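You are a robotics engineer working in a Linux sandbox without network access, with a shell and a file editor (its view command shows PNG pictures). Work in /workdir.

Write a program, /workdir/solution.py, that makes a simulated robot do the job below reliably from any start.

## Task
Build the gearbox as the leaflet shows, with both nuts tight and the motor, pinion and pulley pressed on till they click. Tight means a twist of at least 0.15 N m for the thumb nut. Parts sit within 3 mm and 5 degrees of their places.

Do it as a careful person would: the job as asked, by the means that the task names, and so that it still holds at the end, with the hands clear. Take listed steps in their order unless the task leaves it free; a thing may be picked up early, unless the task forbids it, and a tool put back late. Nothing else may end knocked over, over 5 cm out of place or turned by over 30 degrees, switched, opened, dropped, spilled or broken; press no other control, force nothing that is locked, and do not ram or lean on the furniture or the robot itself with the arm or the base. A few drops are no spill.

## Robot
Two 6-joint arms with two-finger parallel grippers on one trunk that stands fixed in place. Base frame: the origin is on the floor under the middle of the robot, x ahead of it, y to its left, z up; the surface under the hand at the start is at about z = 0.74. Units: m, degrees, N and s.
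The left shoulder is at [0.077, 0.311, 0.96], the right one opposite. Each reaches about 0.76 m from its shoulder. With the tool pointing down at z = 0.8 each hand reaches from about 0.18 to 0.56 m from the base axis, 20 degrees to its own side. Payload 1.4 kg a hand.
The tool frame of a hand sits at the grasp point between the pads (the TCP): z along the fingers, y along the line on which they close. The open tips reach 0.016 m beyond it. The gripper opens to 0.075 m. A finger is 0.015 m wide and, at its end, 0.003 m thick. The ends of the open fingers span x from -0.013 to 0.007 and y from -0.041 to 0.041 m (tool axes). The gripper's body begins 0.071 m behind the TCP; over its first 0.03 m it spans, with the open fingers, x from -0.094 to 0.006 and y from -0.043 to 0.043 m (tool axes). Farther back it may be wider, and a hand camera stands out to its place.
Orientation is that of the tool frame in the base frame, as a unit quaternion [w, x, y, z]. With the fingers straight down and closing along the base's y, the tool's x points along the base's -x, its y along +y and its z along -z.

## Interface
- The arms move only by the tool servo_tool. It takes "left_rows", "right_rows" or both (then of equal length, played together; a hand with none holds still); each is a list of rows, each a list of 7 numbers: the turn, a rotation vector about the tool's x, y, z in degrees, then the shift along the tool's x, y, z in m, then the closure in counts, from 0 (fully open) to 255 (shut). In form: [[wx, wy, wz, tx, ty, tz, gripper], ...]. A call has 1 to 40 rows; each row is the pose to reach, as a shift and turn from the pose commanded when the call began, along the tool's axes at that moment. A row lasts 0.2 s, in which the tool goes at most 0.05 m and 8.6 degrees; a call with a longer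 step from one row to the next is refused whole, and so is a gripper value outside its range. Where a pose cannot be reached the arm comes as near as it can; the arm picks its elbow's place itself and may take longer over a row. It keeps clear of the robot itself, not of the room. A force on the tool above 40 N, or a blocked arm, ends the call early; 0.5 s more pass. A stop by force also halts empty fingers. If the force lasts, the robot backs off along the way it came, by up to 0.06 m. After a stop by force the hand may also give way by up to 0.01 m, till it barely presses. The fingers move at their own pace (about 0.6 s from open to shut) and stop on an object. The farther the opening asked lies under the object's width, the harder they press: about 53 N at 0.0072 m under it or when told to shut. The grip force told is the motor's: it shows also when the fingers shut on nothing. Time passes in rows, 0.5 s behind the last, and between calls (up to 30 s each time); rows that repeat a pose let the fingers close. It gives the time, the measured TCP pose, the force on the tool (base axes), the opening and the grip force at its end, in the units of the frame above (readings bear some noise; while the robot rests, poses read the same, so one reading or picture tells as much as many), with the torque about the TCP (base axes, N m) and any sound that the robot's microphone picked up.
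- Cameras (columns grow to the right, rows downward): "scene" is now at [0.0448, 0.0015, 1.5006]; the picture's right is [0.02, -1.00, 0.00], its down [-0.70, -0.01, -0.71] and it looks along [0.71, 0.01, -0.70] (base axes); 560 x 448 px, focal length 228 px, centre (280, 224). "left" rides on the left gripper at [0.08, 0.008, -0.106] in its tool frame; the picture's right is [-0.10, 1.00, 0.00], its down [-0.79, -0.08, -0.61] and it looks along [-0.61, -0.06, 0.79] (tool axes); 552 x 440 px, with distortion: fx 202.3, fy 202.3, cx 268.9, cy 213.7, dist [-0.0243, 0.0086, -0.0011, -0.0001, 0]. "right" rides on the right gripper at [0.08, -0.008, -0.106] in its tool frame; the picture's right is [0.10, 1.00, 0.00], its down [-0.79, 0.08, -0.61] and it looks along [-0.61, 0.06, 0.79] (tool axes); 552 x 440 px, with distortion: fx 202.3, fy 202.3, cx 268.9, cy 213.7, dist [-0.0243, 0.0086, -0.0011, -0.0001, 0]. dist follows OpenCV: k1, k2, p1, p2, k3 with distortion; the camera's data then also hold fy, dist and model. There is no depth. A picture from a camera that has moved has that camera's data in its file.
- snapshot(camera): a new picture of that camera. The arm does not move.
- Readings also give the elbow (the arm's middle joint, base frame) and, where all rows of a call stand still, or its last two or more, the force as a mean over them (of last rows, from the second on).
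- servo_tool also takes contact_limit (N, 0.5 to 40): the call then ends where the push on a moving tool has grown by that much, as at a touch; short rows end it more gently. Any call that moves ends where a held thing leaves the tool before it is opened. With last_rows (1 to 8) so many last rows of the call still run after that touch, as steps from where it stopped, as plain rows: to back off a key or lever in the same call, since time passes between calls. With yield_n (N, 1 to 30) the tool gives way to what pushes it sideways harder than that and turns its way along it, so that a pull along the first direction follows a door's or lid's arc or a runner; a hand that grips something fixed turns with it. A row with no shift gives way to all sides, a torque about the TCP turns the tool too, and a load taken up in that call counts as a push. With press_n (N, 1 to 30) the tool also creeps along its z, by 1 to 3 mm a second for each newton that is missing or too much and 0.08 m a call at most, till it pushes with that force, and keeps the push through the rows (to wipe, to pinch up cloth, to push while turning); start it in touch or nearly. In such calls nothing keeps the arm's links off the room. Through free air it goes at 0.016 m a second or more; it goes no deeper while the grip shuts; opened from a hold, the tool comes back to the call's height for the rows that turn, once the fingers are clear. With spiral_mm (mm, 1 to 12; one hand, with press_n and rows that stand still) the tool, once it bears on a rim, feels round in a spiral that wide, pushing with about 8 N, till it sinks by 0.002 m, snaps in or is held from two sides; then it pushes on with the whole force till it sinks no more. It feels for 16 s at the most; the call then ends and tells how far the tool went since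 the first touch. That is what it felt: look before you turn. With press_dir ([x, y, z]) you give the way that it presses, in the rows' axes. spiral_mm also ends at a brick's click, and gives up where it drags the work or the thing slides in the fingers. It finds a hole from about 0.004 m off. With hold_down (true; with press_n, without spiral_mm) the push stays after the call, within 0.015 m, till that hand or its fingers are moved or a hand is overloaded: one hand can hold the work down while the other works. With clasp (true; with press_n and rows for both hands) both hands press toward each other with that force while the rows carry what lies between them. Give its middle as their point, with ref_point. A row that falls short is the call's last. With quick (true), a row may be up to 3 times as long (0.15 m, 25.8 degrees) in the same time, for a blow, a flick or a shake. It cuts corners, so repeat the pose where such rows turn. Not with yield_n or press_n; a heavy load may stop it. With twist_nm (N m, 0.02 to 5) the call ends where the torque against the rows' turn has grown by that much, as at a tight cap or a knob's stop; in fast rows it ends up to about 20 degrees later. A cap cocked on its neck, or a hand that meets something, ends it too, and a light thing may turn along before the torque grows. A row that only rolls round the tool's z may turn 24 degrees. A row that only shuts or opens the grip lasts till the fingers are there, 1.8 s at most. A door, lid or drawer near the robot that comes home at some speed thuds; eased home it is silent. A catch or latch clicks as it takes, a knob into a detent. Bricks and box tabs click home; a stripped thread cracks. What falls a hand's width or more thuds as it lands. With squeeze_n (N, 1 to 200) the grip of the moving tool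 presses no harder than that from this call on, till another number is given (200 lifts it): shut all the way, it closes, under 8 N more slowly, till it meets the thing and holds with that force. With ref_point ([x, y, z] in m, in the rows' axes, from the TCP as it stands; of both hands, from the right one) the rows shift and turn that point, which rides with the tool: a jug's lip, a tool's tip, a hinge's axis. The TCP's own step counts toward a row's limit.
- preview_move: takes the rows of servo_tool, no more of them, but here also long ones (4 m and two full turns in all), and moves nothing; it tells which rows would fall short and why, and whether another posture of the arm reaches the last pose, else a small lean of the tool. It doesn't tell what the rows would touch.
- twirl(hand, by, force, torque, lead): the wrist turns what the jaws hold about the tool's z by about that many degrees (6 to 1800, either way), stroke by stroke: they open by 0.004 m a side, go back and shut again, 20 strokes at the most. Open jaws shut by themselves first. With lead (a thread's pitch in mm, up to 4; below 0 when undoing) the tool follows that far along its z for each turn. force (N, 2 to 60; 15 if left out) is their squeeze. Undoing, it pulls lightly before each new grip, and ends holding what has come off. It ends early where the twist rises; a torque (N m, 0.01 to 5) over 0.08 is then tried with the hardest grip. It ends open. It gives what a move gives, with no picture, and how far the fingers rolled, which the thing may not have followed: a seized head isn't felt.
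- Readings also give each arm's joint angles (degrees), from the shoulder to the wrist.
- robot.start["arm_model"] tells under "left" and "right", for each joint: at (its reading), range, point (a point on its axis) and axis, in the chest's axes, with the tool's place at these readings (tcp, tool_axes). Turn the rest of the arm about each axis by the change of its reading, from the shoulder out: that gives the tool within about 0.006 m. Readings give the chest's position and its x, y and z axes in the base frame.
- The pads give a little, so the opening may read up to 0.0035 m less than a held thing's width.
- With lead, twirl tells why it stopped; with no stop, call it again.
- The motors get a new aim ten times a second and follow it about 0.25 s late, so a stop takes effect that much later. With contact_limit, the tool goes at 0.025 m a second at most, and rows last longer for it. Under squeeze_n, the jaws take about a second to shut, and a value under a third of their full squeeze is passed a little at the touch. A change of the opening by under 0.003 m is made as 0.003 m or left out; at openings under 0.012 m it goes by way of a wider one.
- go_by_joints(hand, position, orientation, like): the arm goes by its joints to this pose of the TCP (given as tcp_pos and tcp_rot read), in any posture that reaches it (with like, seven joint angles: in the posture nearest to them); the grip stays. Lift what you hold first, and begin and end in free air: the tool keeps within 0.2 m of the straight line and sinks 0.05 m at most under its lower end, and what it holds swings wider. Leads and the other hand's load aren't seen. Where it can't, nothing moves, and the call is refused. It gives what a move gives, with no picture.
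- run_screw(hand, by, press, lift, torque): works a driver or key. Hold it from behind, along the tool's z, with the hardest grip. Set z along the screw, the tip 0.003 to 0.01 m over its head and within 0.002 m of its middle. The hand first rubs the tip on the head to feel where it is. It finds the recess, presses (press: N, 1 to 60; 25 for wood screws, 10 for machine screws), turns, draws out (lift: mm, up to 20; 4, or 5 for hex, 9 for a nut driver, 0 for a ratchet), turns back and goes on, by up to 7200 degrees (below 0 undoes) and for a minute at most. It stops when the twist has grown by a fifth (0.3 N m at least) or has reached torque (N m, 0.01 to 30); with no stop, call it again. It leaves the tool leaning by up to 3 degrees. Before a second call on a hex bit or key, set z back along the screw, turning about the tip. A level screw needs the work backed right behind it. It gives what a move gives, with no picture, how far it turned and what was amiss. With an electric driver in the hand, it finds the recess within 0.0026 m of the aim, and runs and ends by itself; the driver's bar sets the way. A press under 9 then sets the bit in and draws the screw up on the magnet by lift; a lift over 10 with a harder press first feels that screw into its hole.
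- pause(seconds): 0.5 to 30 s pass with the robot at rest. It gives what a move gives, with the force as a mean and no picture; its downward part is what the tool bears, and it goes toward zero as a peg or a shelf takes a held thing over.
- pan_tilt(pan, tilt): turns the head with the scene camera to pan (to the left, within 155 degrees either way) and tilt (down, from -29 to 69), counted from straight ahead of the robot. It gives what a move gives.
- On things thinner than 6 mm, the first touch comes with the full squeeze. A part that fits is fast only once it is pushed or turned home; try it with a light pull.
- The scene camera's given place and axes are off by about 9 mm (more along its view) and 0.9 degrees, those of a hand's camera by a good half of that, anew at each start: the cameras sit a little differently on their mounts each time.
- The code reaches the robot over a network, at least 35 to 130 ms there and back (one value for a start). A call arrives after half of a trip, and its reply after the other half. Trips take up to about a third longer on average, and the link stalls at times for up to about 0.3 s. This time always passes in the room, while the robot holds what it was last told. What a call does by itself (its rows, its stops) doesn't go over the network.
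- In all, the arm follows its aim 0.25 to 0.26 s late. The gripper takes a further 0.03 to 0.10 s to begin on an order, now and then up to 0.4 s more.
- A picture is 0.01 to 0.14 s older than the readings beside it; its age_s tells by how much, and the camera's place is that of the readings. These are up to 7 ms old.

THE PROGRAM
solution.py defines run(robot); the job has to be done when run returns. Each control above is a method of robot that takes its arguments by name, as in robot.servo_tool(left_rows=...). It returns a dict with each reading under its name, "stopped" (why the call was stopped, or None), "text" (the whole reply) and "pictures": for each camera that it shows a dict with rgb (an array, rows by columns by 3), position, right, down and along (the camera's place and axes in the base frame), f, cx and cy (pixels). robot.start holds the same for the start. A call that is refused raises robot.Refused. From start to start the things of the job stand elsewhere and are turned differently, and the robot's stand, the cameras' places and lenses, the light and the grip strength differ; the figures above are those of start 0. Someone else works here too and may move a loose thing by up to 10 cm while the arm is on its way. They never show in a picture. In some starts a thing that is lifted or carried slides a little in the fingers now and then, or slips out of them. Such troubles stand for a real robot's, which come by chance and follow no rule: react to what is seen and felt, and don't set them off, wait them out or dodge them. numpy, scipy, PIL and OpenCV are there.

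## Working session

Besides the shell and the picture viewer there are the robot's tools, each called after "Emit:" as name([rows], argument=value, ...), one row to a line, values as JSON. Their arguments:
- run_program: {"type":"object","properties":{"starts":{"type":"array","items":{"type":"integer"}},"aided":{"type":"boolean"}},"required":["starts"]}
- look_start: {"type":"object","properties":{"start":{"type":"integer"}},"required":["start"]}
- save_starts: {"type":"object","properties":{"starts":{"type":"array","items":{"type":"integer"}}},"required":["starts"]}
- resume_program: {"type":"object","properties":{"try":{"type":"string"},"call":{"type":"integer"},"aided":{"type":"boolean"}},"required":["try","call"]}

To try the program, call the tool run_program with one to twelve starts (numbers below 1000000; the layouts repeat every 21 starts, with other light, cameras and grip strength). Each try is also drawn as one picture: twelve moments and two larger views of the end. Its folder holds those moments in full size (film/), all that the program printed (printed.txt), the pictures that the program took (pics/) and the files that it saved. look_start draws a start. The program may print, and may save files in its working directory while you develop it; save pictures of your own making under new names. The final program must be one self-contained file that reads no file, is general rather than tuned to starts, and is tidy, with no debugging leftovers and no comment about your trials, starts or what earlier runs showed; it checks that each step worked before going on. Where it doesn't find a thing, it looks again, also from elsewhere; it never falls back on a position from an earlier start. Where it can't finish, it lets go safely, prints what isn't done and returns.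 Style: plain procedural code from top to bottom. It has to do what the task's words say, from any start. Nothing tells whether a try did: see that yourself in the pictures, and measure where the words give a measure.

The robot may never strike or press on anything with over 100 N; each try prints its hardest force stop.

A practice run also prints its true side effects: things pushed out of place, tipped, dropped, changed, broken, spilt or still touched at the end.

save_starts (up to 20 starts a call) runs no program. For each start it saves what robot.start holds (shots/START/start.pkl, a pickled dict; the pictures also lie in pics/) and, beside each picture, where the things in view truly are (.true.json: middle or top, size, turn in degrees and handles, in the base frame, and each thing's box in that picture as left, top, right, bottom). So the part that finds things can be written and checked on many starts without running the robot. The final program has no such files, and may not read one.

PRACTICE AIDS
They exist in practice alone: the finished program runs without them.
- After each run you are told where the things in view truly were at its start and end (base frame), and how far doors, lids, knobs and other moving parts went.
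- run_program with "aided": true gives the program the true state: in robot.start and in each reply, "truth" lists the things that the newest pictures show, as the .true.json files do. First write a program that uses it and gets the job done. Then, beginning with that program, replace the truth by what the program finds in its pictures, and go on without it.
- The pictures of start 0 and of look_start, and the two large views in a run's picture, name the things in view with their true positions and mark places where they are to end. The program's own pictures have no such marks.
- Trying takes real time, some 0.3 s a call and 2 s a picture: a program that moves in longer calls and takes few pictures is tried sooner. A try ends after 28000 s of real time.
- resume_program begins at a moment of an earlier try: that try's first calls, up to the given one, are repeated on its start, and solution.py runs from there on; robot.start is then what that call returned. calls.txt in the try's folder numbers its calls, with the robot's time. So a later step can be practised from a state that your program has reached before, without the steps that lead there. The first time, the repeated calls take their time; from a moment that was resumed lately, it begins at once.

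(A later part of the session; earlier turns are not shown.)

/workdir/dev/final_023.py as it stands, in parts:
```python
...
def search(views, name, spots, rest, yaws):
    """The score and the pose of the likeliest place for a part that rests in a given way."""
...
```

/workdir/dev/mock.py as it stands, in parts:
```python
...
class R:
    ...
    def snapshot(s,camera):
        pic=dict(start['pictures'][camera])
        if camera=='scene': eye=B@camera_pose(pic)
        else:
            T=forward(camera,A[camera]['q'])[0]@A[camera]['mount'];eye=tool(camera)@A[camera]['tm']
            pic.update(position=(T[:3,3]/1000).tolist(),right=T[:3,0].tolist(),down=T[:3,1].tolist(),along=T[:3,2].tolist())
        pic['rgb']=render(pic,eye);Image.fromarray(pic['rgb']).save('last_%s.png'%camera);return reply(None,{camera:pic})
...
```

View /tmp/a.png

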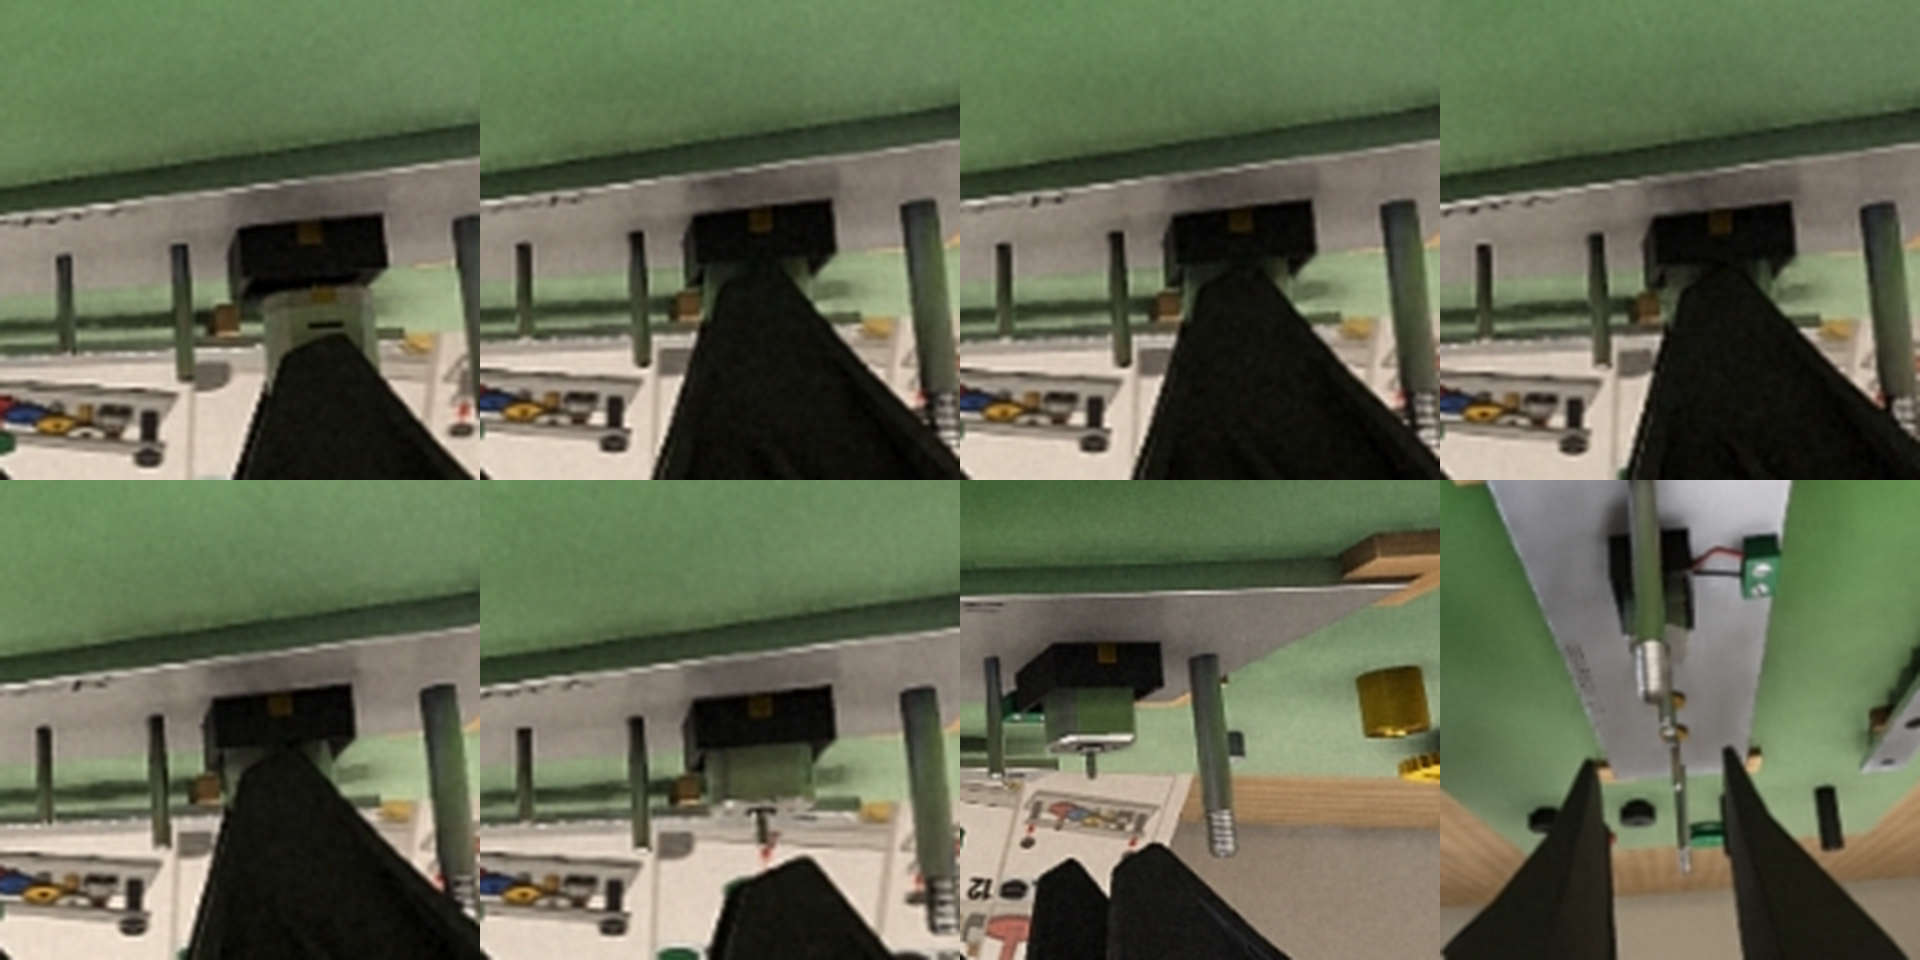

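```bash
cd /workdir; cat src/a_shapes.py
```

```text
"""Builds the gearbox of the leaflet.

Lengths are in millimetres. The bench frame sits on the middle of the green board, x away
from the robot, y to its left, z up. One Kalman filter holds the poses of the board, the
plate, the parts and the cameras, and the errors of the joints; every picture corrects it by
fitting the edges of the known shapes.
"""
from contextlib import suppress
from itertools import product

import cv2
import numpy as np
from scipy.spatial import ConvexHull
from scipy.spatial.distance import cdist
from scipy.spatial.transform import Rotation

HANDS = ("left", "right")
SIDE = {"left": 1, "right": -1}
OTHER = {"left": "right", "right": "left"}
ARM_FRAMES = [*HANDS, *((hand, side) for hand in HANDS for side in (-1, 1))]
UP = np.array([0.0, 0.0, 1.0])


# ---------------------------------------------------------------- poses and shapes

def first_of(items):
    return items[0]


def turn(vector):
    return cv2.Rodrigues(np.asarray(vector, float))[0]


def turn_vector(rotation):
    return Rotation.from_matrix(rotation[:3, :3]).as_rotvec()


def pose(place=(0, 0, 0), rotation=np.eye(3)):
    matrix = np.eye(4)
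    matrix[:3, :3], matrix[:3, 3] = rotation, place
    return matrix


def yawed(degrees):
    return pose(rotation=turn(UP * np.radians(degrees)))


def yawed_about(point, degrees):
    return pose(point) @ yawed(degrees) @ pose(-point)


def heading_of(place):
    return np.degrees(np.arctan2(-place[0, 1], place[1, 1]))


def tipping_of(place):
    return np.degrees(np.arccos(np.clip(place[2, 2], -1, 1)))


def inverse(matrix):
    return pose(-matrix[:3, 3] @ matrix[:3, :3], matrix[:3, :3].T)


def difference(place, other):
    return np.r_[place[:3, 3] - other[:3, 3], turn_vector(place @ inverse(other))]


def carried(matrix, points):
    return np.asarray(points, float) @ matrix[:3, :3].T + matrix[:3, 3]


def cross_matrix(vector):
    x, y, z = vector
    return np.array([[0, -z, y], [z, 0, -x], [-y, x, 0]])


def unit(vectors):
    return vectors / (np.linalg.norm(vectors, axis=-1, keepdims=True) + 1e-12)


def solid(corners, stuff, edges="tbs", rough=1.0):
    """A convex solid; edges names those that pictures show well: top, bottom, sides."""
    corners = np.array(corners, float)
    hull = ConvexHull(corners)
    planes, face = np.unique(hull.equations.round(5), axis=0, return_inverse=True)
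    low, high = corners.min(0), corners.max(0)
    lines, ribs = [], []
    for i, (triangle, neighbours) in enumerate(zip(hull.simplices, hull.neighbors)):
        for k, j in enumerate(neighbours):
            a, b = triangle[k - 1], triangle[k - 2]
            heights = corners[[a, b], 2]
            kind = "t" if heights.min() == high[2] else "b" if heights.max() == low[2] else "s"
            if face[i] < face[j]:
                ribs.append(corners[[a, b]])
                if kind in edges:
                    lines.append((a, b, face[i], face[j], "tbs".index(kind)))
    middle = (low + high) / 2
    radius = np.linalg.norm(corners - middle, axis=1).max()
    step = max(1.5, radius / 12)
    ribs = np.vstack([np.linspace(a, b, int(np.linalg.norm(b - a) / step) + 2) for a, b in ribs])
    ribs = ribs[np.unique((ribs / step).round(), axis=0, return_index=True)[1]]
    return dict(corners=corners, ribs=ribs, planes=planes, lines=np.array(lines, int).reshape(-1, 5),
                stuff=stuff, rough=rough, middle=middle, half=(high - low) / 2, radius=radius)


def prism(outline, low, high, *looks):
    return solid([(x, y, z) for x, y in outline for z in (low, high)], *looks)


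def box(x, y, half_x, half_y, *rest):
    return prism([(x + i * half_x, y + j * half_y) for i in (-1, 1) for j in (-1, 1)], *rest)


def circle(radius, count=24):
    angles = (np.arange(count) + 0.5) * 2 * np.pi / count
    return radius * np.c_[np.cos(angles), np.sin(angles)]


def rod(y, radius, *rest):
    return prism(circle(radius * 1.006) + (0, y), *rest)


def double_gear(radius, stuff):
    return [rod(0, radius, 9, 14, stuff, "tbs", 1.6), rod(0, 6.6, 0, 9, stuff, "bs", 1.6)]


# The lowest corner and the middle of a pad, in tool axes.
TIP = np.array([6.7, 0, 16])
PAD = np.array([1.2, 0, 11])


def finger(side):
    """Tip and root of a finger in tool axes, with the pad at y = 0."""
    tip = [(6.7, 0, 16), (6.7, 2.85, 16), (-4.3, 0, 16), (-4.3, 2.6, 16)]
    waist = [(6.9, 0, -6), (6.9, 6.6, -6), (-24.5, 0, -6), (-24.5, 6.6, -6)]
    root = [(7, 0, -66), (7, 22, -47), (7, 22, -66), (-51, 0, -35), (-51, 9, -35),
            (-94, 0, -51), (-94, 10, -51), (-94, 0, -66), (-94, 10, -66)]
    return [solid(np.multiply(tip + waist, (1, side, 1)), "finger", "ts"),
            solid(np.multiply(waist + root, (1, side, 1)), "hand", "")]


def palm(side):
    camera = pose((80, 8 * side, -106), turn((0, -0.66, 0)))
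    return [box(-44, 0, 50, 52, -101, -62, "hand", ""),
            prism(circle(34, 12) + (-43, 0), -215, -101, "hand", ""),
            solid(carried(camera, box(0, 0, 15, 15, -28, 0, "")["corners"]), "lens", ""),
            box(35, 4 * side, 45, 10, -128, -106, "lens", "")]


def board():
    solids = [box(0, 0, 145, 300, -25, 0, "board", "t"),
              prism(circle(4.1) + (-35, 165), 0, 8, "wood", ""),
              box(-132, 231, 7.5, 57, 0, 0.2, "label", "")]
    for i in (-1, 1):
        solids.append(box(100, 2.5 + i * 60, 14.75, 3, 0, 10, "wood"))
        for j in (-1, 1):
            solids.append(box(-5 + i * 39.5, 2.5 + j * 104.5, 3.4, 10.9, 0, 6, "wood"))
            solids.append(box(-5 + i * 28.6, 2.5 + j * 111.9, 7.5, 3.4, 0, 6, "wood"))
    return solids


PILLAR, POCKET, AXLE_1, AXLE_2, AXLE_3, AXLE_4 = 92.5, 62.5, 38.5, 12.5, -15.5, -45.5


def plate():
    return [box(0, 0, 34.7, 107.1, 0, 8, "metal", "t"),
            box(0, POCKET, 10.4, 12.9, 8, 21, "black"),
            box(27.3, POCKET, 3.1, 7.9, 8, 16, "terminal"),
            rod(PILLAR, 3, 8, 64, "steel", "s"), rod(-PILLAR, 3, 8, 64, "steel", "s"),
            rod(AXLE_1, 2, 8, 42, "steel", "s"), rod(AXLE_2, 2, 8, 34, "steel", "s"),
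            rod(AXLE_3, 2, 11, 26, "steel", "s"), rod(AXLE_4, 2, 12, 33, "steel", "s"),
            rod(AXLE_3, 5.9, 8, 11, "brass"), rod(AXLE_4, 5.9, 8, 12, "brass")]


def part_shapes():
    """Each part stands upright on its own origin."""
    can = np.clip(circle(10, 32), (-10, -7.5), (10, 7.5))
    sleeve = [rod(0, 7, 0, 40, "black")]
    nut = [rod(0, 11.8, 4, 14, "black"), rod(0, 7.5, 0, 4, "black", "bs")]
    holes = [rod(y, radius, 4.9, 5.05, "hole", "t")
             for y, radius in ((PILLAR, 3.6), (-PILLAR, 3.6), (AXLE_4, 6))]
    return {
        "motor": [prism(can, 0, 23.5, "mirror", "bs"), prism(can, 23.5, 24, "chrome", "t"),
                  rod(0, 1, 24, 34, "steel", "s")],
        "pinion": [rod(0, 6.6, 0, 10, "orange", "tbs", 1.6)],
        "long spacer": [rod(0, 6, 0, 19, "brass")],
        "short spacer": [rod(0, 6, 0, 11, "grey")],
        "red gear": [rod(0, 24.5, 0, 5, "red", "tbs", 1.6), rod(0, 5.4, 5, 41, "red", "ts"),
                     rod(0, 3, 41, 50, "red", "ts")],
        "blue gear": double_gear(22.5, "blue"),
        "yellow gear": double_gear(20.3, "yellow"),
        "white gear": double_gear(18.3, "white"),
        "first sleeve": sleeve,
        "second sleeve": sleeve,
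        "bridge": [box(0, 0, 11, 104.4, 0, 5, "metal", "t"), *holes],
        "first nut": nut,
        "second nut": nut,
        "pulley": [rod(0, 17.8, 9, 12, "teal", "t"), rod(0, 15, 3, 9, "teal", ""),
                   rod(0, 17.8, 0, 3, "teal", "b")],
    }


SHAPES = part_shapes()

# width: between the pads; low: the fingertips' height on the part; y, seat: its place on the
# plate; entry: the height at which it meets its pin. The order is the leaflet's.
PARTS = {
    "motor": dict(width=15, low=16, y=POCKET, seat=8, entry=21),
    "pinion": dict(width=12.5, low=2.5, y=POCKET, seat=35, entry=42),
    "long spacer": dict(width=12, low=9, y=AXLE_1, seat=8, entry=44),
    "short spacer": dict(width=12, low=3, y=AXLE_2, seat=8, entry=36),
    "red gear": dict(width=11, low=25, y=AXLE_4, seat=12, entry=35),
    "blue gear": dict(width=45, low=6.5, y=AXLE_3, seat=11, entry=28),
    "yellow gear": dict(width=41, low=6.5, y=AXLE_2, seat=19, entry=36),
    "white gear": dict(width=37, low=6.5, y=AXLE_1, seat=27, entry=44),
    "first sleeve": dict(width=14, low=24, y=PILLAR, seat=8, entry=64),
    "second sleeve": dict(width=14, low=24, y=-PILLAR, seat=8, entry=64),
    "bridge": dict(width=22, low=-4, y=0, seat=48, entry=64),
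    "first nut": dict(width=24, low=5, y=PILLAR, seat=53, entry=64),
    "second nut": dict(width=24, low=5, y=-PILLAR, seat=53, entry=64),
    "pulley": dict(width=36, low=2, y=AXLE_4, seat=54, entry=62),
}
PRESSED = ("motor", "pinion", "pulley")
NUTS = ("first nut", "second nut")
PITCH = 1.0

# The degrees by which each part may lie tipped over, and the parts whose two ends are alike.
RESTS = dict.fromkeys(PARTS, (0, 90))
RESTS.update({"red gear": (0, 115.5), "blue gear": (0, 30, 90, 180), "yellow gear": (0, 33, 90, 180),
              "white gear": (0, 38, 90, 180), "bridge": (0,),
              "first nut": (0, 90, 180), "second nut": (0, 90, 180)})
EITHER_WAY = ("pinion", "long spacer", "short spacer", "first sleeve", "second sleeve", "pulley")


def corners_of(name):
    return np.vstack([shape["corners"] for shape in SHAPES[name]])


def height_of(name):
    return corners_of(name)[:, 2].max()


def middle_of(name, place):
    return carried(place, (0, 0, height_of(name) / 2))


def steady_angle(name):
    """The tipping from which a part is sure to fall back on its foot."""
    corners, shapes = corners_of(name), SHAPES[name]
    centre = np.average([s["middle"][2] for s in shapes], weights=[s["half"].prod() for s in shapes])
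    return 0.6 * np.degrees(np.arctan2(corners[corners[:, 2] == 0, 1].max(), centre))


def resting(name, rotation):
    """A part's pose when it is turned so, with its middle over the origin and touching the ground."""
    x, y, _ = middle_of(name, pose(rotation=rotation))
    return pose((-x, -y, -(corners_of(name) @ rotation[2]).min()), rotation)
```

```bash
cd /workdir; cat src/f_plan.py
```

```text
# ---------------------------------------------------------------- planning

# The robot refuses to bring its arms much nearer to each other than this.
ARM_ROOM = 148


def hand_solids(hand, tool, opening):
    solids = [(hand, tool, shape) for shape in frames[hand]["solids"]]
    for side in (-1, 1):
        place = tool @ pose((0, side * opening / 2, 0))
        solids += [(hand, place, shape) for shape in frames[hand, side]["solids"]]
    return solids


def part_solids(name, place):
    return [(name, place, shape) for shape in SHAPES[name]]


def solids_at(hand, tool):
    """The hand and what it holds, with the tool at a pose."""
    solids = hand_solids(hand, tool, max(arms[hand]["gap"], arms[hand]["opening"]))
    for name in load_of(hand):
        solids += part_solids(name, tool @ frames[name]["local"])
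    return solids


def gap_between(place, shape, other_place, other):
    points = carried(inverse(other_place) @ place, shape["ribs"])
    return (points @ other["planes"][:, :3].T + other["planes"][:, 3]).max(1).min()


def clearance(moving, still, enough=10.0):
    """The least distance between two sets of solids, up to what is enough."""
    middles = np.array([carried(place, shape["middle"]) for _, place, shape in still])
    radii = np.array([shape["radius"] for _, _, shape in still])
    for _, place, shape in moving:
        apart = (carried(inverse(place), middles) @ shape["planes"][:, :3].T
                 + shape["planes"][:, 3]).max(1) - radii
        for i in np.flatnonzero(apart < enough):
            enough = min(enough, gap_between(place, shape, *still[i][1:]),
                         gap_between(*still[i][1:], place, shape))
    return enough


def clear_of(moving, still, distance):
    return clearance(moving, still, distance) >= distance


def above_board(solids):
    return [(name, place, shape) for name, place, shape in solids if shape["stuff"] not in ("board", "label")]


def posture(hand, tool):
    return angles_for(hand, tool, np.radians([0, 30, 80, 35, 90, 0]))


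def ease(hand, tool):
    """How many degrees the arm stays from its joints' ends and from full stretch at a pose."""
    angles, miss = posture(hand, tool)
    low, high = arms[hand]["limits"].T
    margins = np.degrees(np.minimum(angles - low, high - angles))
    return -90 if miss > 0.5 else min(margins[ELBOW] - 5, 4 * (margins.min() - 6))


def arm_gap(hand, tool, other_tool):
    """How near either forearm's middle line comes to the other arm's, with the tools at two poses."""
    forearms, wrists = [], []
    for side, place in ((hand, tool), (OTHER[hand], other_tool)):
        end, _, points = chain(side, posture(side, place)[0])
        forearms.append(np.linspace(points[ELBOW], points[3], 12))
        wrists.append(np.linspace([points[3], points[5]], [points[5], end[:3, 3]], 6).reshape(-1, 3))
    return min(cdist(forearms[0], np.r_[forearms[1], wrists[1]]).min(), cdist(wrists[0], forearms[1]).min())


def tool_with(point, place, heading, tilt, lean=0):
    """The tool's pose that has one of its points at a place."""
    return tool_at(place, heading, tilt, lean) @ pose(-point)


def grip_pose(name, heading, tilt):
    """The tool's pose on an upright part, with the fingertips just short of its axis."""
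    return tool_with(TIP, carried(yawed(heading), (-1.5, 0, PARTS[name]["low"])), heading, tilt)


def worth(hand, tool, opening, around):
    """How good a gripping pose is by its room and its reach."""
    reach = min(ease(hand, tool), ease(hand, lifted(tool, 40)))
    if reach <= 5:
        return -np.inf
    room = clearance(hand_solids(hand, tool, opening), around, 5)
    twist = abs(heading_of(tool) + SIDE[hand] * 25)
    return room + min(room, 2) + 3 * min(room, 0) + min(reach, 52) / 8 + min(reach, 35) / 10 - twist / 40


def sweep_of(hand, name, tilt):
    """The headings from which and to which a hand can turn a nut."""
    headings = [heading for heading in range(-90, 91, 5)
                if ease(hand, seat_of(name) @ grip_pose(name, heading, tilt)) > 25]
    return max(headings, default=0), min(headings, default=0)


def best_of(plans, least):
    value, plan = max(plans, key=first_of)
    note('   plan value %.1f' % value)
    return plan if value > least else None


def can_lie(place, around):
    """Whether the bar has room at a pose; the leaflet stands behind the board."""
    return (clear_of(part_solids("bridge", lifted(place, 4)), around, 1.5)
            and carried(place, corners_of("bridge"))[:, 0].max() < 175)


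def plan_bridge_grip(asides, least):
    """The bar is taken across its width. For reach the hand stands askew and short of it, and the
    pads draw it round as they shut. The hand leans but little, or the bar would roll over."""
    here, plans, around = standing("bridge"), [], above_board(obstacles("bridge"))
    draws = (0, 0), (7, 7), (14, 6)
    for hand, lean, (skew, short), aside in product(HANDS, (0, 5, 10, 15), draws, asides):
        side = SIDE[hand]
        drawn = pose((-short, 0, 0)) @ yawed(side * skew)
        opening = 32 + 2 * (short + (aside + 16) * np.sin(np.radians(skew)))
        uneven = opening / 2 * np.sin(np.radians(lean))
        spot = 0, side * aside, max(PARTS["bridge"]["low"], 0.6 + uneven - here[2, 3])
        square = tool_with(TIP, spot, -90 * side, 48, side * lean)
        tools = [here @ drawn @ square] + [seat_of("bridge") @ square] * (aside < 30)
        reach = min(ease(hand, tool) for tool in tools)
        room = min(clearance(hand_solids(hand, *each), around, 2) for each in zip(tools, (opening, 32)))
        value = min(reach, 18) + min(reach, 35) / 4 - lean ** 2 / 20 - skew / 8 - aside / 20 + 5 * room
        possible = reach > 0 and opening < 75 and spot[2] + uneven < 3
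        plans.append((value if possible and (not skew or can_lie(here @ drawn, around)) else -np.inf,
                      dict(hand=hand, grip=drawn @ square, drawn=drawn, set_down=square, put=-90 * side,
                           opening=opening, above=40)))
    return best_of(plans, least)


def plan_grip(name):
    """The hand, its grip on an upright part, and its heading at the seat.

    The motor is taken by its flats, which squares it up between the pads."""
    if name == "bridge":
        return plan_bridge_grip((0, 25), 5)
    here, there, width = standing(name), seat_of(name), PARTS[name]["width"]
    around, plans = above_board(obstacles(name)), []
    for hand in HANDS:
        takes = puts = SIDE[hand] * np.arange(-100, 61, 10)
        if name == "motor":
            takes, puts = (0, 180), (-90, 90)
        for tilt in (26, 31, 36, 42, 48):
            at_start, take = max((worth(hand, here @ grip_pose(name, heading, tilt), width + 16, around),
                                  heading) for heading in takes)
            at_seat, put = max((worth(hand, there @ grip_pose(name, heading, tilt), width + 5, around),
                                heading) for heading in puts)
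            value = at_start + at_seat - tilt / (3 if name in PRESSED else 5)
            if name in NUTS:
                value -= np.diff(sweep_of(hand, name, tilt))[0] / 15
            plans.append((value, dict(hand=hand, grip=grip_pose(name, take, tilt), put=put, tilt=tilt,
                                      set_down=grip_pose(name, put, tilt), opening=width + 16,
                                      above=height_of(name) - PARTS[name]["low"] + 15)))
    return best_of(plans, -12)


def plan_rescue(name):
    """A grip on a part that lies badly, from which the wrist can turn it as far upright as may be."""
    if name == "bridge":
        return plan_bridge_grip((25, 50, 75), -20)
    place, around, others, plans = where(name), above_board(obstacles()), above_board(obstacles(name)), []
    corners, tipped = carried(place, corners_of(name)), tipping_of(place)
    gripped = min(SHAPES[name], key=lambda shape: abs(2 * shape["half"][1] - PARTS[name]["width"]))
    pad = carried(place, gripped["middle"])
    pad[2] = max(pad[2], corners[:, 2].min() + 9)
    bearing, lying = np.degrees(np.arctan2(place[1, 2], place[0, 2])), 20 < tipped < 160
    either_way = name in EITHER_WAY or not lying
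    for away in range(0, 360, 90 if 45 < tipped < 135 else 15):
        closing = yawed(bearing + away)[:3, 1]
        extent = (carried(place, gripped["corners"]) - pad) @ closing
        askew, top_ahead = lying * abs(np.sin(np.radians(away))), abs(away - 180) > 90
        if askew > 0.9:
            extent = (corners - pad) @ closing
        opening = min(np.ptp(extent) + 15, 75)
        for tilt in (52, 42, 30, 15, 0, -20, -35):
            turns = (55 - tilt) * (top_ahead or either_way), (42 + tilt) * (not top_ahead or either_way)
            gain = min(max(turns), tipped) * (1 - askew) - 30 * askew
            tool = tool_with(PAD, pad + closing * (extent.max() + extent.min()) / 2, bearing + away, tilt)
            for hand in HANDS:
                pinch = clearance(hand_solids(hand, tool, np.ptp(extent)), others, 0)
                value = worth(hand, tool, opening, around) + 3 * pinch + gain / 10 - abs(tilt - 25) / 40
                plans.append((value, dict(hand=hand, grip=inverse(standing(name)) @ tool, opening=opening,
                                          above=np.ptp(corners[:, 2]) + 15)))
    return best_of(plans, -20)


def ways_to_put(hand, name):
    """Tool poses in which a held part touches the ground, those that leave it most upright first."""
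    tool, local, choices = where(hand), frames[name]["local"], []
    for degrees in range(-111, 112, 3):
        rotation = (yawed(-heading_of(tool)) @ tool)[:3, :3] @ turn((0, np.radians(degrees), 0))
        tipped = tipping_of(rotation @ local[:3, :3])
        tipped = min(tipped, 180 - tipped) if name in EITHER_WAY else tipped
        place = resting(name, rotation @ local[:3, :3]) @ inverse(local)
        stays = tipped < steady_angle(name) or min(abs(tipped - rest) for rest in RESTS[name]) < 5
        short = 1.2 - clearance(hand_solids(hand, place, 20), obstacles()[:1], 1.2)
        if (stays or name.endswith("gear")) and short < 2.5:
            choices.append((max(tipped, 4) + abs(degrees) / 50 + 4 * short, lifted(place, short)))
    return [place for _, place in sorted(choices, key=first_of)]


def plan_put_down(hand, name):
    """A tool pose that sets a held part down on a free spot before its seat.

    A part that cannot be stood up yet is laid with its top to the robot, for the next grip."""
    local, around = frames[name]["local"], above_board(obstacles())
    spots = [spot for spot in grid((0, 0, 0), 100, 240, 40) if spot[0] < -50 or abs(spot[1]) > 130]
    for place in ways_to_put(hand, name):
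        choices = []
        for heading in SIDE[hand] * np.arange(-150, 91, 15):
            for spot in spots:
                tool = pose(spot) @ yawed(heading) @ place
                away = np.hypot(3 * (spot[0] + 100), spot[1] - 0.7 * PARTS[name]["y"])
                choices.append((away / 50 + 5 * (tool @ local)[0, 2] + abs(heading) / 90, tool))
        for _, tool in sorted(choices, key=first_of):
            if (ease(hand, tool) > 25 and ease(hand, lifted(tool, 50)) > 15
                    and clear_of(part_solids(name, tool @ local), around, 25)
                    and clear_of(hand_solids(hand, tool, 60), around, 8)):
                return tool
    raise Failure(f"there is no room to put the {name} down")


def eye_at(hand, eye, heading, tilt):
    return tool_with(frames[hand + " camera"]["local"][:3, 3], eye, heading, tilt)


def plan_peek(target, bearing):
    """A hand and a pose from which its camera sees a point from near by."""
    around = obstacles()
    for rise in (70, 90, 115):
        eye = target + carried(yawed(bearing), (-rise, 0, rise))
        for hand in sorted(HANDS, key=lambda hand: -SIDE[hand] * eye[1]):
            for tilt in (30, 42):
                tool = eye_at(hand, eye, bearing, tilt)
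                if ease(hand, tool) > 15 and clear_of(hand_solids(hand, tool, 75), around, 18):
                    return hand, tool
    return None


def plan_watch(hand, name):
    """A pose from which a hand's camera will see the other hand bring a part onto its pin."""
    part, worker, side = PARTS[name], OTHER[hand], -SIDE[hand]
    entry = lifted(seat_of(name), part["entry"] - part["seat"])
    target = carried(entry, (0, SIDE[hand] * PILLAR if name == "bridge" else 0, 0))
    around, working, others, choices = obstacles(), [], [], []
    for place in (seat_of(name), lifted(entry, 25)):
        others.append(place @ arms[worker]["set_down"])
        working += hand_solids(worker, others[-1], part["width"] + 10) + part_solids(name, place)
    for bearing in range(10, 91, 10):
        apart = abs(side * bearing - arms[worker]["put"])
        for distance in (150, 180, 210, 250):
            for rise in (40, 70, 100):
                for aside in (-45, -32, -18, 0, 20):
                    cost = distance / 30 + abs(min(apart, 110) - 70) / 12 + rise / 40 + abs(aside + 25) / 40
                    choices.append((cost, bearing, distance, rise, aside))
    for _, bearing, distance, rise, aside in sorted(choices):
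        eye = target + carried(yawed(side * bearing), (-distance, 0, rise))
        tool = eye_at(hand, eye, side * (bearing + aside), 42)
        solids = hand_solids(hand, tool, 75)
        sight = unit(target + [(0, 0, 0), (0, 0, 15), (12, 0, 5), (-12, 0, 5), (0, 12, 5), (0, -12, 5)] - eye)
        if (np.isinf(cast(eye, sight, solids)[0]).all() and clear_of(solids, working, 28)
                and clear_of(solids, around, 18) and ease(hand, tool) > 5
                and all(arm_gap(hand, tool, other) > ARM_ROOM + 10 for other in others)):
            return tool
    return None
```

```bash
cd /workdir; cat > solution.py <<'E'
def run(robot):
    s=robot.start
    print({k:v for k,v in s.items() if k in ('clock','stopped','heard','left_tcp_pos','left_ft_force','left_moment','left_finger_gap','left_finger_force')})
    print(s['text'][:300])
    r=robot.snapshot(camera='right')
    print([t for t in r['truth'] if 'motor' in str(t) or 'plate' in str(t)])
E
```

```text
(no output)
```

Emit:
resume_program(try="023_start55", call=37, aided=true)

```text
start 55: the program ran to its end; ended at 92 s after 1 calls; force stops 0; side effects: gbx plate is still touched; gbx motor is still touched; picture: runs/025_start55/film.png
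truly, at the start (base frame, m): white double gear middle [0.547, 0.27, 0.772], turned -90.0 degrees; yellow double gear middle [0.629, 0.27, 0.772], turned -90.0 degrees; blue double gear middle [0.465, 0.27, 0.772], turned -90.0 degrees; red output gear middle [0.465, -0.22, 0.79], turned -90.0 degrees; long spacer middle [0.575, 0.19, 0.774], turned -90.0 degrees; short spacer middle [0.635, 0.19, 0.77], turned -90.0 degrees; pillar sleeve middle [0.575, -0.145, 0.785], turned -90.0 degrees; pillar sleeve middle [0.635, -0.145, 0.785], turned -90.0 degrees; bridge bar middle [0.65, 0.028, 0.777], turned -90.0 degrees; gearbox motor middle [0.455, 0.19, 0.782], turned -90.0 degrees; pinion gear middle [0.515, 0.19, 0.778], turned -90.0 degrees; thumb nut middle [0.455, -0.145, 0.772], turned -90.0 degrees; thumb nut middle [0.515, -0.145, 0.772], turned -90.0 degrees; output pulley middle [0.56, -0.22, 0.771], turned -90.0 degrees
truly, at the end (base frame, m): white double gear middle [0.547, 0.27, 0.772], turned -90.0 degrees; blue double gear middle [0.465, 0.27, 0.772], turned -90.0 degrees; red output gear middle [0.465, -0.22, 0.79], turned -90.0 degrees; short spacer middle [0.635, 0.19, 0.77], turned -90.0 degrees; pillar sleeve middle [0.575, -0.145, 0.785], turned -90.0 degrees; pillar sleeve middle [0.635, -0.145, 0.785], turned -90.0 degrees; bridge bar middle [0.65, 0.028, 0.777], turned -90.0 degrees; gearbox motor middle [0.544, 0.091, 0.792], turned -90.0 degrees; pinion gear middle [0.515, 0.19, 0.778], turned -90.0 degrees; thumb nut middle [0.455, -0.145, 0.772], turned -90.0 degrees; thumb nut middle [0.515, -0.145, 0.772], turned -90.0 degrees; output pulley middle [0.56, -0.22, 0.771], turned -90.0 degrees; gearbox plate middle [0.545, 0.028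, 0.797], turned -90.0 degrees; gearbox board middle [0.55, 0.025, 0.759], turned -90.0 degrees; gearbox leaflet middle [0.825, 0.042, 0.873], turned -93.0 degrees
{'stopped': None, 'clock': 92.3, 'left_tcp_pos': [0.5466, 0.0906, 0.8067], 'left_ft_force': [4.6, -1.5, 3.9], 'left_moment': [0.07, 0.04, 0.02], 'left_finger_gap': 0.0139, 'left_finger_force': 57.2}
clock: 92.3
left_tcp_pos: [0.5466, 0.0906, 0.8067]
left_tcp_rot: [0.178, 0.703, 0.667, -0.173]
left_ft_force: [4.6, -1.5, 3.9]
left_moment: [0.07, 0.04, 0.02]
left_finger_gap: 0.0139
left_finger_force: 57.2
left_joint angles: [19.1, 61.5, 0.0, 51.2, 57.5, 62.9, -71.6]
left_elbow: [0.298, 0.2182, 1.0
[{'name': 'gearbox motor', 'centre': [0.544, 0.091, 0.793], 'size': [0.02, 0.015, 0.034], 'yaw': -90.0, 'tilt': 1, 'foot_top_z': [0.775, 0.81]}, {'name': 'gearbox plate', 'centre': [0.545, 0.028, 0.797], 'size': [0.215, 0.07, 0.064], 'yaw': -90.0, 'tilt': 0, 'foot_top_z': [0.765, 0.829]}]
```

Emit:
resume_program(try="023_start55", call=42, aided=true)

```text
start 55: the program ran to its end; ended at 102 s after 1 calls; force stops 0; side effects: gbx plate is still touched; gbx motor is still touched; picture: runs/026_start55/film.png
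truly, at the start (base frame, m): white double gear middle [0.547, 0.27, 0.772], turned -90.0 degrees; yellow double gear middle [0.629, 0.27, 0.772], turned -90.0 degrees; blue double gear middle [0.465, 0.27, 0.772], turned -90.0 degrees; red output gear middle [0.465, -0.22, 0.79], turned -90.0 degrees; long spacer middle [0.575, 0.19, 0.774], turned -90.0 degrees; short spacer middle [0.635, 0.19, 0.77], turned -90.0 degrees; pillar sleeve middle [0.575, -0.145, 0.785], turned -90.0 degrees; pillar sleeve middle [0.635, -0.145, 0.785], turned -90.0 degrees; bridge bar middle [0.65, 0.028, 0.777], turned -90.0 degrees; gearbox motor middle [0.455, 0.19, 0.782], turned -90.0 degrees; pinion gear middle [0.515, 0.19, 0.778], turned -90.0 degrees; thumb nut middle [0.455, -0.145, 0.772], turned -90.0 degrees; thumb nut middle [0.515, -0.145, 0.772], turned -90.0 degrees; output pulley middle [0.56, -0.22, 0.771], turned -90.0 degrees
truly, at the end (base frame, m): white double gear middle [0.547, 0.27, 0.772], turned -90.0 degrees; yellow double gear middle [0.629, 0.27, 0.772], turned -90.0 degrees; blue double gear middle [0.465, 0.27, 0.772], turned -90.0 degrees; red output gear middle [0.465, -0.22, 0.79], turned -90.0 degrees; long spacer middle [0.575, 0.19, 0.774], turned -90.0 degrees; pillar sleeve middle [0.575, -0.145, 0.785], turned -90.0 degrees; pillar sleeve middle [0.635, -0.145, 0.785], turned -90.0 degrees; bridge bar middle [0.65, 0.028, 0.777], turned -90.0 degrees; gearbox motor middle [0.544, 0.091, 0.792], turned -90.0 degrees; pinion gear middle [0.515, 0.19, 0.778], turned -90.0 degrees; thumb nut middle [0.455, -0.145, 0.772], turned -90.0 degrees; thumb nut middle [0.515, -0.145, 0.772], turned -90.0 degrees; output pulley middle [0.56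, -0.22, 0.771], turned -90.0 degrees; gearbox plate middle [0.545, 0.028, 0.797], turned -90.0 degrees; gearbox board middle [0.55, 0.025, 0.759], turned -90.0 degrees; gearbox leaflet middle [0.825, 0.042, 0.873], turned -93.0 degrees
{'stopped': None, 'clock': 101.5, 'left_tcp_pos': [0.5429, 0.0923, 0.7995], 'left_ft_force': [3.3, -1.1, 23.3], 'left_moment': [0.18, 0.05, 0.01], 'left_finger_gap': 0.0139, 'left_finger_force': 57.2}
clock: 101.5
left_tcp_pos: [0.5429, 0.0923, 0.7995]
left_tcp_rot: [0.172, 0.704, 0.667, -0.172]
left_ft_force: [3.3, -1.1, 23.3]
left_moment: [0.18, 0.05, 0.01]
left_finger_gap: 0.0139
left_finger_force: 57.2
left_joint angles: [19.2, 61.4, 0.0, 52.9, 56.6, 63.3, -71.7]
left_elbow: [0.298, 0.2172, 1
[{'name': 'gearbox motor', 'centre': [0.544, 0.091, 0.792], 'size': [0.02, 0.015, 0.034], 'yaw': -90.0, 'tilt': 1, 'foot_top_z': [0.775, 0.81]}, {'name': 'gearbox plate', 'centre': [0.545, 0.028, 0.797], 'size': [0.215, 0.07, 0.064], 'yaw': -90.0, 'tilt': 0, 'foot_top_z': [0.765, 0.829]}]
```

```bash
cd /workdir; cp dev/final_023.py solution.py; python3 - <<'E'
import re,glob,numpy as np
for f in sorted(glob.glob('runs/0[12]*/dev.txt')):
    t=open(f).read()
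    parts=re.split(r'(?m)^(?=.*=====)',t)
    for p in parts:
        m=re.search(r'===== motor (\w+) tilt (\d+) (\S+) (\S+) True',p)
        if not m: continue
        out=[]
        for h in re.finditer(r'in hand \[([^\]]*)\] (\S+) err \[([^\]]*)\]',p):
            x,y,z=map(float,h.group(1).split()); a=np.radians(float(h.group(2)))
            out.append('%.1f(e%.1f)'%(np.sin(a)*(x-6.7)+np.cos(a)*(z-16),float(h.group(3).split()[2])))
        pk=re.search(r'off \[([^\]]*)\]',p)
        pr=re.findall(r'press (\d+) \[([^\]]*)\]',p)
        print(f.split('/')[1],m.group(1),m.group(2),'pickoff',pk and pk.group(1).split()[2],out,[(a,b.split()[2]) for a,b in pr][-1:], re.findall(r'LEFT motor (\S+)',p), len(re.findall('wiggle',p)))
E
```

```text
013_start12 left 31 pickoff 0.5 ['15.0(e0.2)', '15.2(e0.1)'] [('24', '-5.32')] ['1'] 1
013_start13 left 26 pickoff 0.43 ['15.2(e0.7)', '15.4(e0.5)'] [('19', '-3.08')] ['1'] 0
013_start14 left 36 pickoff 0.36 ['15.5(e0.8)', '15.7(e0.2)'] [('24', '-3.63')] ['1'] 1
013_start15 left 26 pickoff 0.7 ['15.9(e0.4)', '16.0(e0.4)'] [('19', '-4.01')] ['1'] 1
013_start16 left 26 pickoff 0.58 ['14.7(e1.2)', '14.6(e0.8)'] [('24', '-4.08')] ['1'] 0
013_start17 left 26 pickoff 0.51 ['14.8(e0.8)', '14.8(e0.3)'] [('31', '-12.31')] ['1'] 1
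014_start14 left 36 pickoff -0.4 ['14.8(e1.2)', '14.9(e0.2)'] [('24', '-3.88')] ['1'] 1
014_start17 left 26 pickoff -0.05 ['14.5(e0.9)', '14.3(e0.8)'] [('31', '-12.29')] ['1'] 0
014_start22 left 26 pickoff 0.77 ['14.7(e0.6)', '14.8(e-0.4)'] [('31', '-10.7')] ['1'] 1
014_start24 left 26 pickoff 0.47 ['15.6(e0.9)', '15.6(e0.5)'] [('24', '-5.82')] ['1'] 1
014_start27 left 31 pickoff 0.1 ['13.9(e0.3)', '14.1(e0.3)'] [('19', '-1.8')] ['1'] 1
014_start31 left 31 pickoff 0.13 ['14.9(e0.6)', '14.8(e0.5)'] [('14', '-1.62')] ['1'] 0
015_start21 left 31 pickoff -0.38 ['14.1(e0.8)', '13.9(e0.7)'] [('19', '-2.05')] ['1'] 1
015_start23 left 36 pickoff -0.56 ['14.6(e1.0)', '14.8(e0.5)'] [] ['1'] 0
015_start25 left 26 pickoff 1.04 ['16.1(e0.8)', '16.1(e0.7)'] [] ['1'] 1
015_start26 left 36 pickoff -0.66 ['12.7(e1.1)', '12.8(e1.2)'] [('19', '-0.94')] ['1'] 0
015_start28 left 26 pickoff 0.17 ['15.7(e0.7)', '15.7(e0.3)'] [('31', '-11.38')] ['1'] 1
015_start29 left 26 pickoff 0.54 ['15.6(e0.1)', '15.6(e0.6)'] [('31', '-11.62')] ['1'] 1
015_start30 left 26 pickoff -0.98 ['13.5(e0.6)', '13.6(e0.6)'] [('19', '-3.38')] ['1'] 1
015_start32 left 26 pickoff -0.66 ['13.0(e0.3)', '12.9(e-0.3)', '13.0(e0.9)', '13.0(e0.9)'] [('9', '-0.5')] ['1'] 3
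015_start33 left 31 pickoff 0.58 ['16.0(e0.6)', '16.0(e0.3)'] [('24', '-4.27')] ['1'] 1
015_start34 left 26 pickoff 0.94 ['15.6(e0.6)', '15.6(e0.4)'] [('31', '-12.56')] ['1'] 1
015_start35 left 36 pickoff -0.48 ['14.4(e0.3)', '14.3(e-0.0)'] [('14', '-1.15')] ['1'] 1
015_start48 left 36 pickoff 0.42 ['15.2(e0.1)', '13.5(e1.6)'] [('24', '-4.01')] ['1'] 1
016_start21 left 31 pickoff 1.15 ['15.7(e0.4)', '15.7(e-0.1)'] [('19', '-2.87')] ['1'] 1
016_start26 left 36 pickoff 1.19 ['16.1(e-1.1)', '15.6(e-0.5)'] [('19', '-2.54')] ['1'] 1
016_start32 left 26 pickoff -0.04 ['15.1(e0.4)', '15.1(e0.2)'] [('14', '-2.')] ['1'] 1
016_start34 left 26 pickoff 0.67 ['15.0(e0.5)', '14.9(e0.4)'] [('31', '-2.62')] ['1'] 1
016_start35 left 36 pickoff 0.21 ['15.3(e0.4)', '15.4(e0.0)'] [('14', '-0.58')] ['1'] 1
016_start36 left 26 pickoff 0.86 ['15.0(e0.0)', '14.8(e0.5)'] [('24', '-6.32')] ['1'] 1
016_start37 left 26 pickoff 0.07 ['14.4(e-0.0)', '14.3(e0.3)'] [('31', '-0.05')] ['1'] 1
016_start48 left 36 pickoff -0.09 ['14.4(e-0.4)', '14.3(e-0.1)'] [('24', '-4.53')] ['1'] 1
020_start21 left 31 pickoff 0.56 ['16.2(e1.9)', '15.9(e0.1)'] [('19', '-2.71')] ['1'] 1
020_start35 left 36 pickoff 0.28 ['15.3(e0.3)', '15.2(e-0.0)'] [('14', '-1.')] ['1'] 1
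020_start37 left 26 pickoff 0.7 ['14.4(e0.7)', '14.3(e0.3)'] [('31', '-2.17')] ['1'] 1
020_start38 left 26 pickoff 0.43 ['15.3(e0.1)', '14.9(e0.6)'] [('31', '-0.04')] ['1'] 0
020_start44 left 36 pickoff 0.9 ['15.2(e0.2)', '15.1(e-0.1)'] [('19', '-2.48')] ['1'] 1
020_start47 left 36 pickoff -0.97 ['14.4(e0.7)', '14.3(e0.2)'] [('19', '-1.64')] ['1'] 0
020_start48 left 36 pickoff 0.17 ['16.0(e-0.9)', '15.8(e-0.2)'] [('24', '-4.44')] ['1'] 1
020_start52 left 31 pickoff -0.24 ['14.4(e0.4)', '14.3(e0.5)'] [('24', '-4.42')] ['1'] 0
024_start19 left 26 pickoff 0.46 ['14.3(e0.2)', '14.3(e0.6)'] [('24', '-3.97')] ['1'] 1
024_start55 left 26 pickoff -0.39 ['14.8(e0.9)', '14.7(e0.3)'] [('14', '-2.25')] ['1'] 1
```

```bash
cd /workdir; cat src/b_state.py | sed -n 1,140p
```

```text
# ---------------------------------------------------------------- arms

JOINTS = [0, 1, 3, 4, 5, 6]
ELBOW, STRETCHED = 2, np.radians(16)
arms = {}


def set_up_arm(hand, start):
    model = start["arm_model"][hand]
    u, _, vt = np.linalg.svd(np.array(model["tool_axes"]).T)
    chest = np.array(start["chest position"])
    arms[hand] = dict(axes=unit(np.array(model["axis"], float)[JOINTS]),
                      points=(np.array(model["point"])[JOINTS] + chest) * 1000,
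                      zero=np.radians(model["at"])[JOINTS],
                      limits=np.radians(model["range"])[JOINTS],
                      tool=pose((model["tcp"] + chest) * 1000, u @ vt))
    arms[hand]["limits"][ELBOW, 0] = STRETCHED + 0.02


def chain(hand, angles):
    """The tool's pose, and each joint's axis and point, in the base frame."""
    arm, link, axes, points = arms[hand], np.eye(4), [], []
    for axis, point, angle in zip(arm["axes"], arm["points"], angles - arm["zero"]):
        axes.append(link[:3, :3] @ axis)
        points.append(link[:3, :3] @ point + link[:3, 3])
        rotation = turn(axis * angle)
        link = link @ pose(point - rotation @ point, rotation)
    return link @ arm["tool"], axes, points


def forward(hand, angles):
    """The tool's pose in the base frame, and each joint's twist (shift at the origin, turn)."""
    tool, axes, points = chain(hand, angles)
    return tool, np.vstack([np.cross(points, axes).T, np.transpose(axes)])


def backward(hand, goal, angles):
    """Joint angles near the given ones for a tool pose in the base frame, and the miss."""
    for _ in range(25):
        tool, twists = forward(hand, angles)
        twists[:3] -= cross_matrix(tool[:3, 3]) @ twists[3:]
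        twists[3:] *= 300
        miss = difference(goal, tool) * np.repeat([1, 300], 3)
        if np.abs(miss).max() < 0.005:
            break
        normal, pull = twists.T @ twists + np.eye(6), twists.T @ miss
        if angles[ELBOW] + np.linalg.solve(normal, pull)[ELBOW] < STRETCHED:
            normal[ELBOW], pull[ELBOW] = np.eye(6)[ELBOW], STRETCHED - angles[ELBOW]
        step = np.linalg.solve(normal, pull)
        angles = angles + step / max(1, np.abs(step).max() / 0.4)
    return angles, np.linalg.norm(miss)


# ---------------------------------------------------------------- the filter

frames = {}
belief = dict(covariance=np.zeros((0, 0)))

# What hangs on an arm's posture: errors of its six joints, and a shift of its tool.
SAG = np.r_[np.radians([0.15] * 6), [0.5] * 3]


def spread(shift, degrees):
    return np.r_[np.broadcast_to(shift, 3), np.radians(np.broadcast_to(degrees, 3))]


def new_slot(sigmas):
    old = belief["covariance"]
    belief["covariance"] = np.diag(np.r_[np.zeros(len(old)), np.square(sigmas)])
    belief["covariance"][:len(old), :len(old)] = old
    return slice(len(old), len(old) + len(sigmas))


def set_frame(name, parent, local, sigmas, solids=None):
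    """Adds a frame, or starts its estimate afresh."""
    frame = frames.setdefault(name, dict(solids=[]))
    if "slot" not in frame:
        frame["slot"] = new_slot(sigmas)
    frame.update(parent=parent, local=local, solids=frame["solids"] if solids is None else solids)
    belief["covariance"][frame["slot"]] = 0
    belief["covariance"][:, frame["slot"]] = 0
    doubt(name, sigmas)


def doubt(name, sigmas):
    slot = frames[name]["slot"]
    belief["covariance"][slot, slot] += np.diag(np.square(sigmas))


def set_up_hand(hand, start):
    set_up_arm(hand, start)
    slot = new_slot(np.r_[np.radians([2] * 6), SAG])
    frames[hand] = dict(parent="base", slot=slot, errors=np.zeros(15), solids=palm(SIDE[hand]))
    for side in (-1, 1):
        frames[hand, side] = dict(parent=hand, solids=finger(side))
    read_arm(hand, start)
    mount = inverse(read_pose(hand, start)) @ camera_pose(start["pictures"][hand])
    set_up_camera(hand, hand, mount, 1)


def set_up_camera(camera, parent, mount, looseness):
    """A camera's place is least certain along its view."""
    set_frame(camera + " camera", parent, mount, looseness * spread(3.3, 0.4))
    slot, depth = frames[camera + " camera"]["slot"], np.r_[7 * looseness * mount[:3, 2], 0, 0, 0]
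    belief["covariance"][slot, slot] += np.outer(depth, depth)


def read_pose(hand, reply):
    rotation = Rotation.from_quat(np.roll(reply[hand + "_tcp_rot"], -1)).as_matrix()
    return pose(np.array(reply[hand + "_tcp_pos"]) * 1000, rotation)


def camera_pose(picture):
    u, _, vt = np.linalg.svd(np.array([picture[k] for k in ("right", "down", "along")]).T)
    return pose(np.array(picture["position"]) * 1000, u @ vt)


def read_arm(hand, reply):
    """Takes in a reading. The errors that hang on the posture fade as it changes."""
    arm, frame = arms[hand], frames[hand]
    rough = np.radians(reply[hand + "_joint angles"])[JOINTS]
    angles = backward(hand, read_pose(hand, reply), rough)[0]
    kept = np.exp(-np.linalg.norm(angles - arm.get("angles", angles)) / 0.6)
    slot = slice(frame["slot"].start + 6, frame["slot"].stop)
    covariance = belief["covariance"]
    covariance[slot] *= kept
    covariance[:, slot] *= kept
    covariance[slot, slot] += np.diag(SAG ** 2) * (1 - kept ** 2)
    frame["errors"] = frame["errors"] * np.repeat([1, kept], [6, 9])
    arm.update(angles=angles, gap=reply[hand + "_finger_gap"] * 1000)
    for side in (-1, 1):
        frames[hand, side]["local"] = pose((0, side * arm["gap"] / 2, 0))


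def joint_errors(hand):
    return frames[hand]["errors"][:6] + frames[hand]["errors"][6:12]
```

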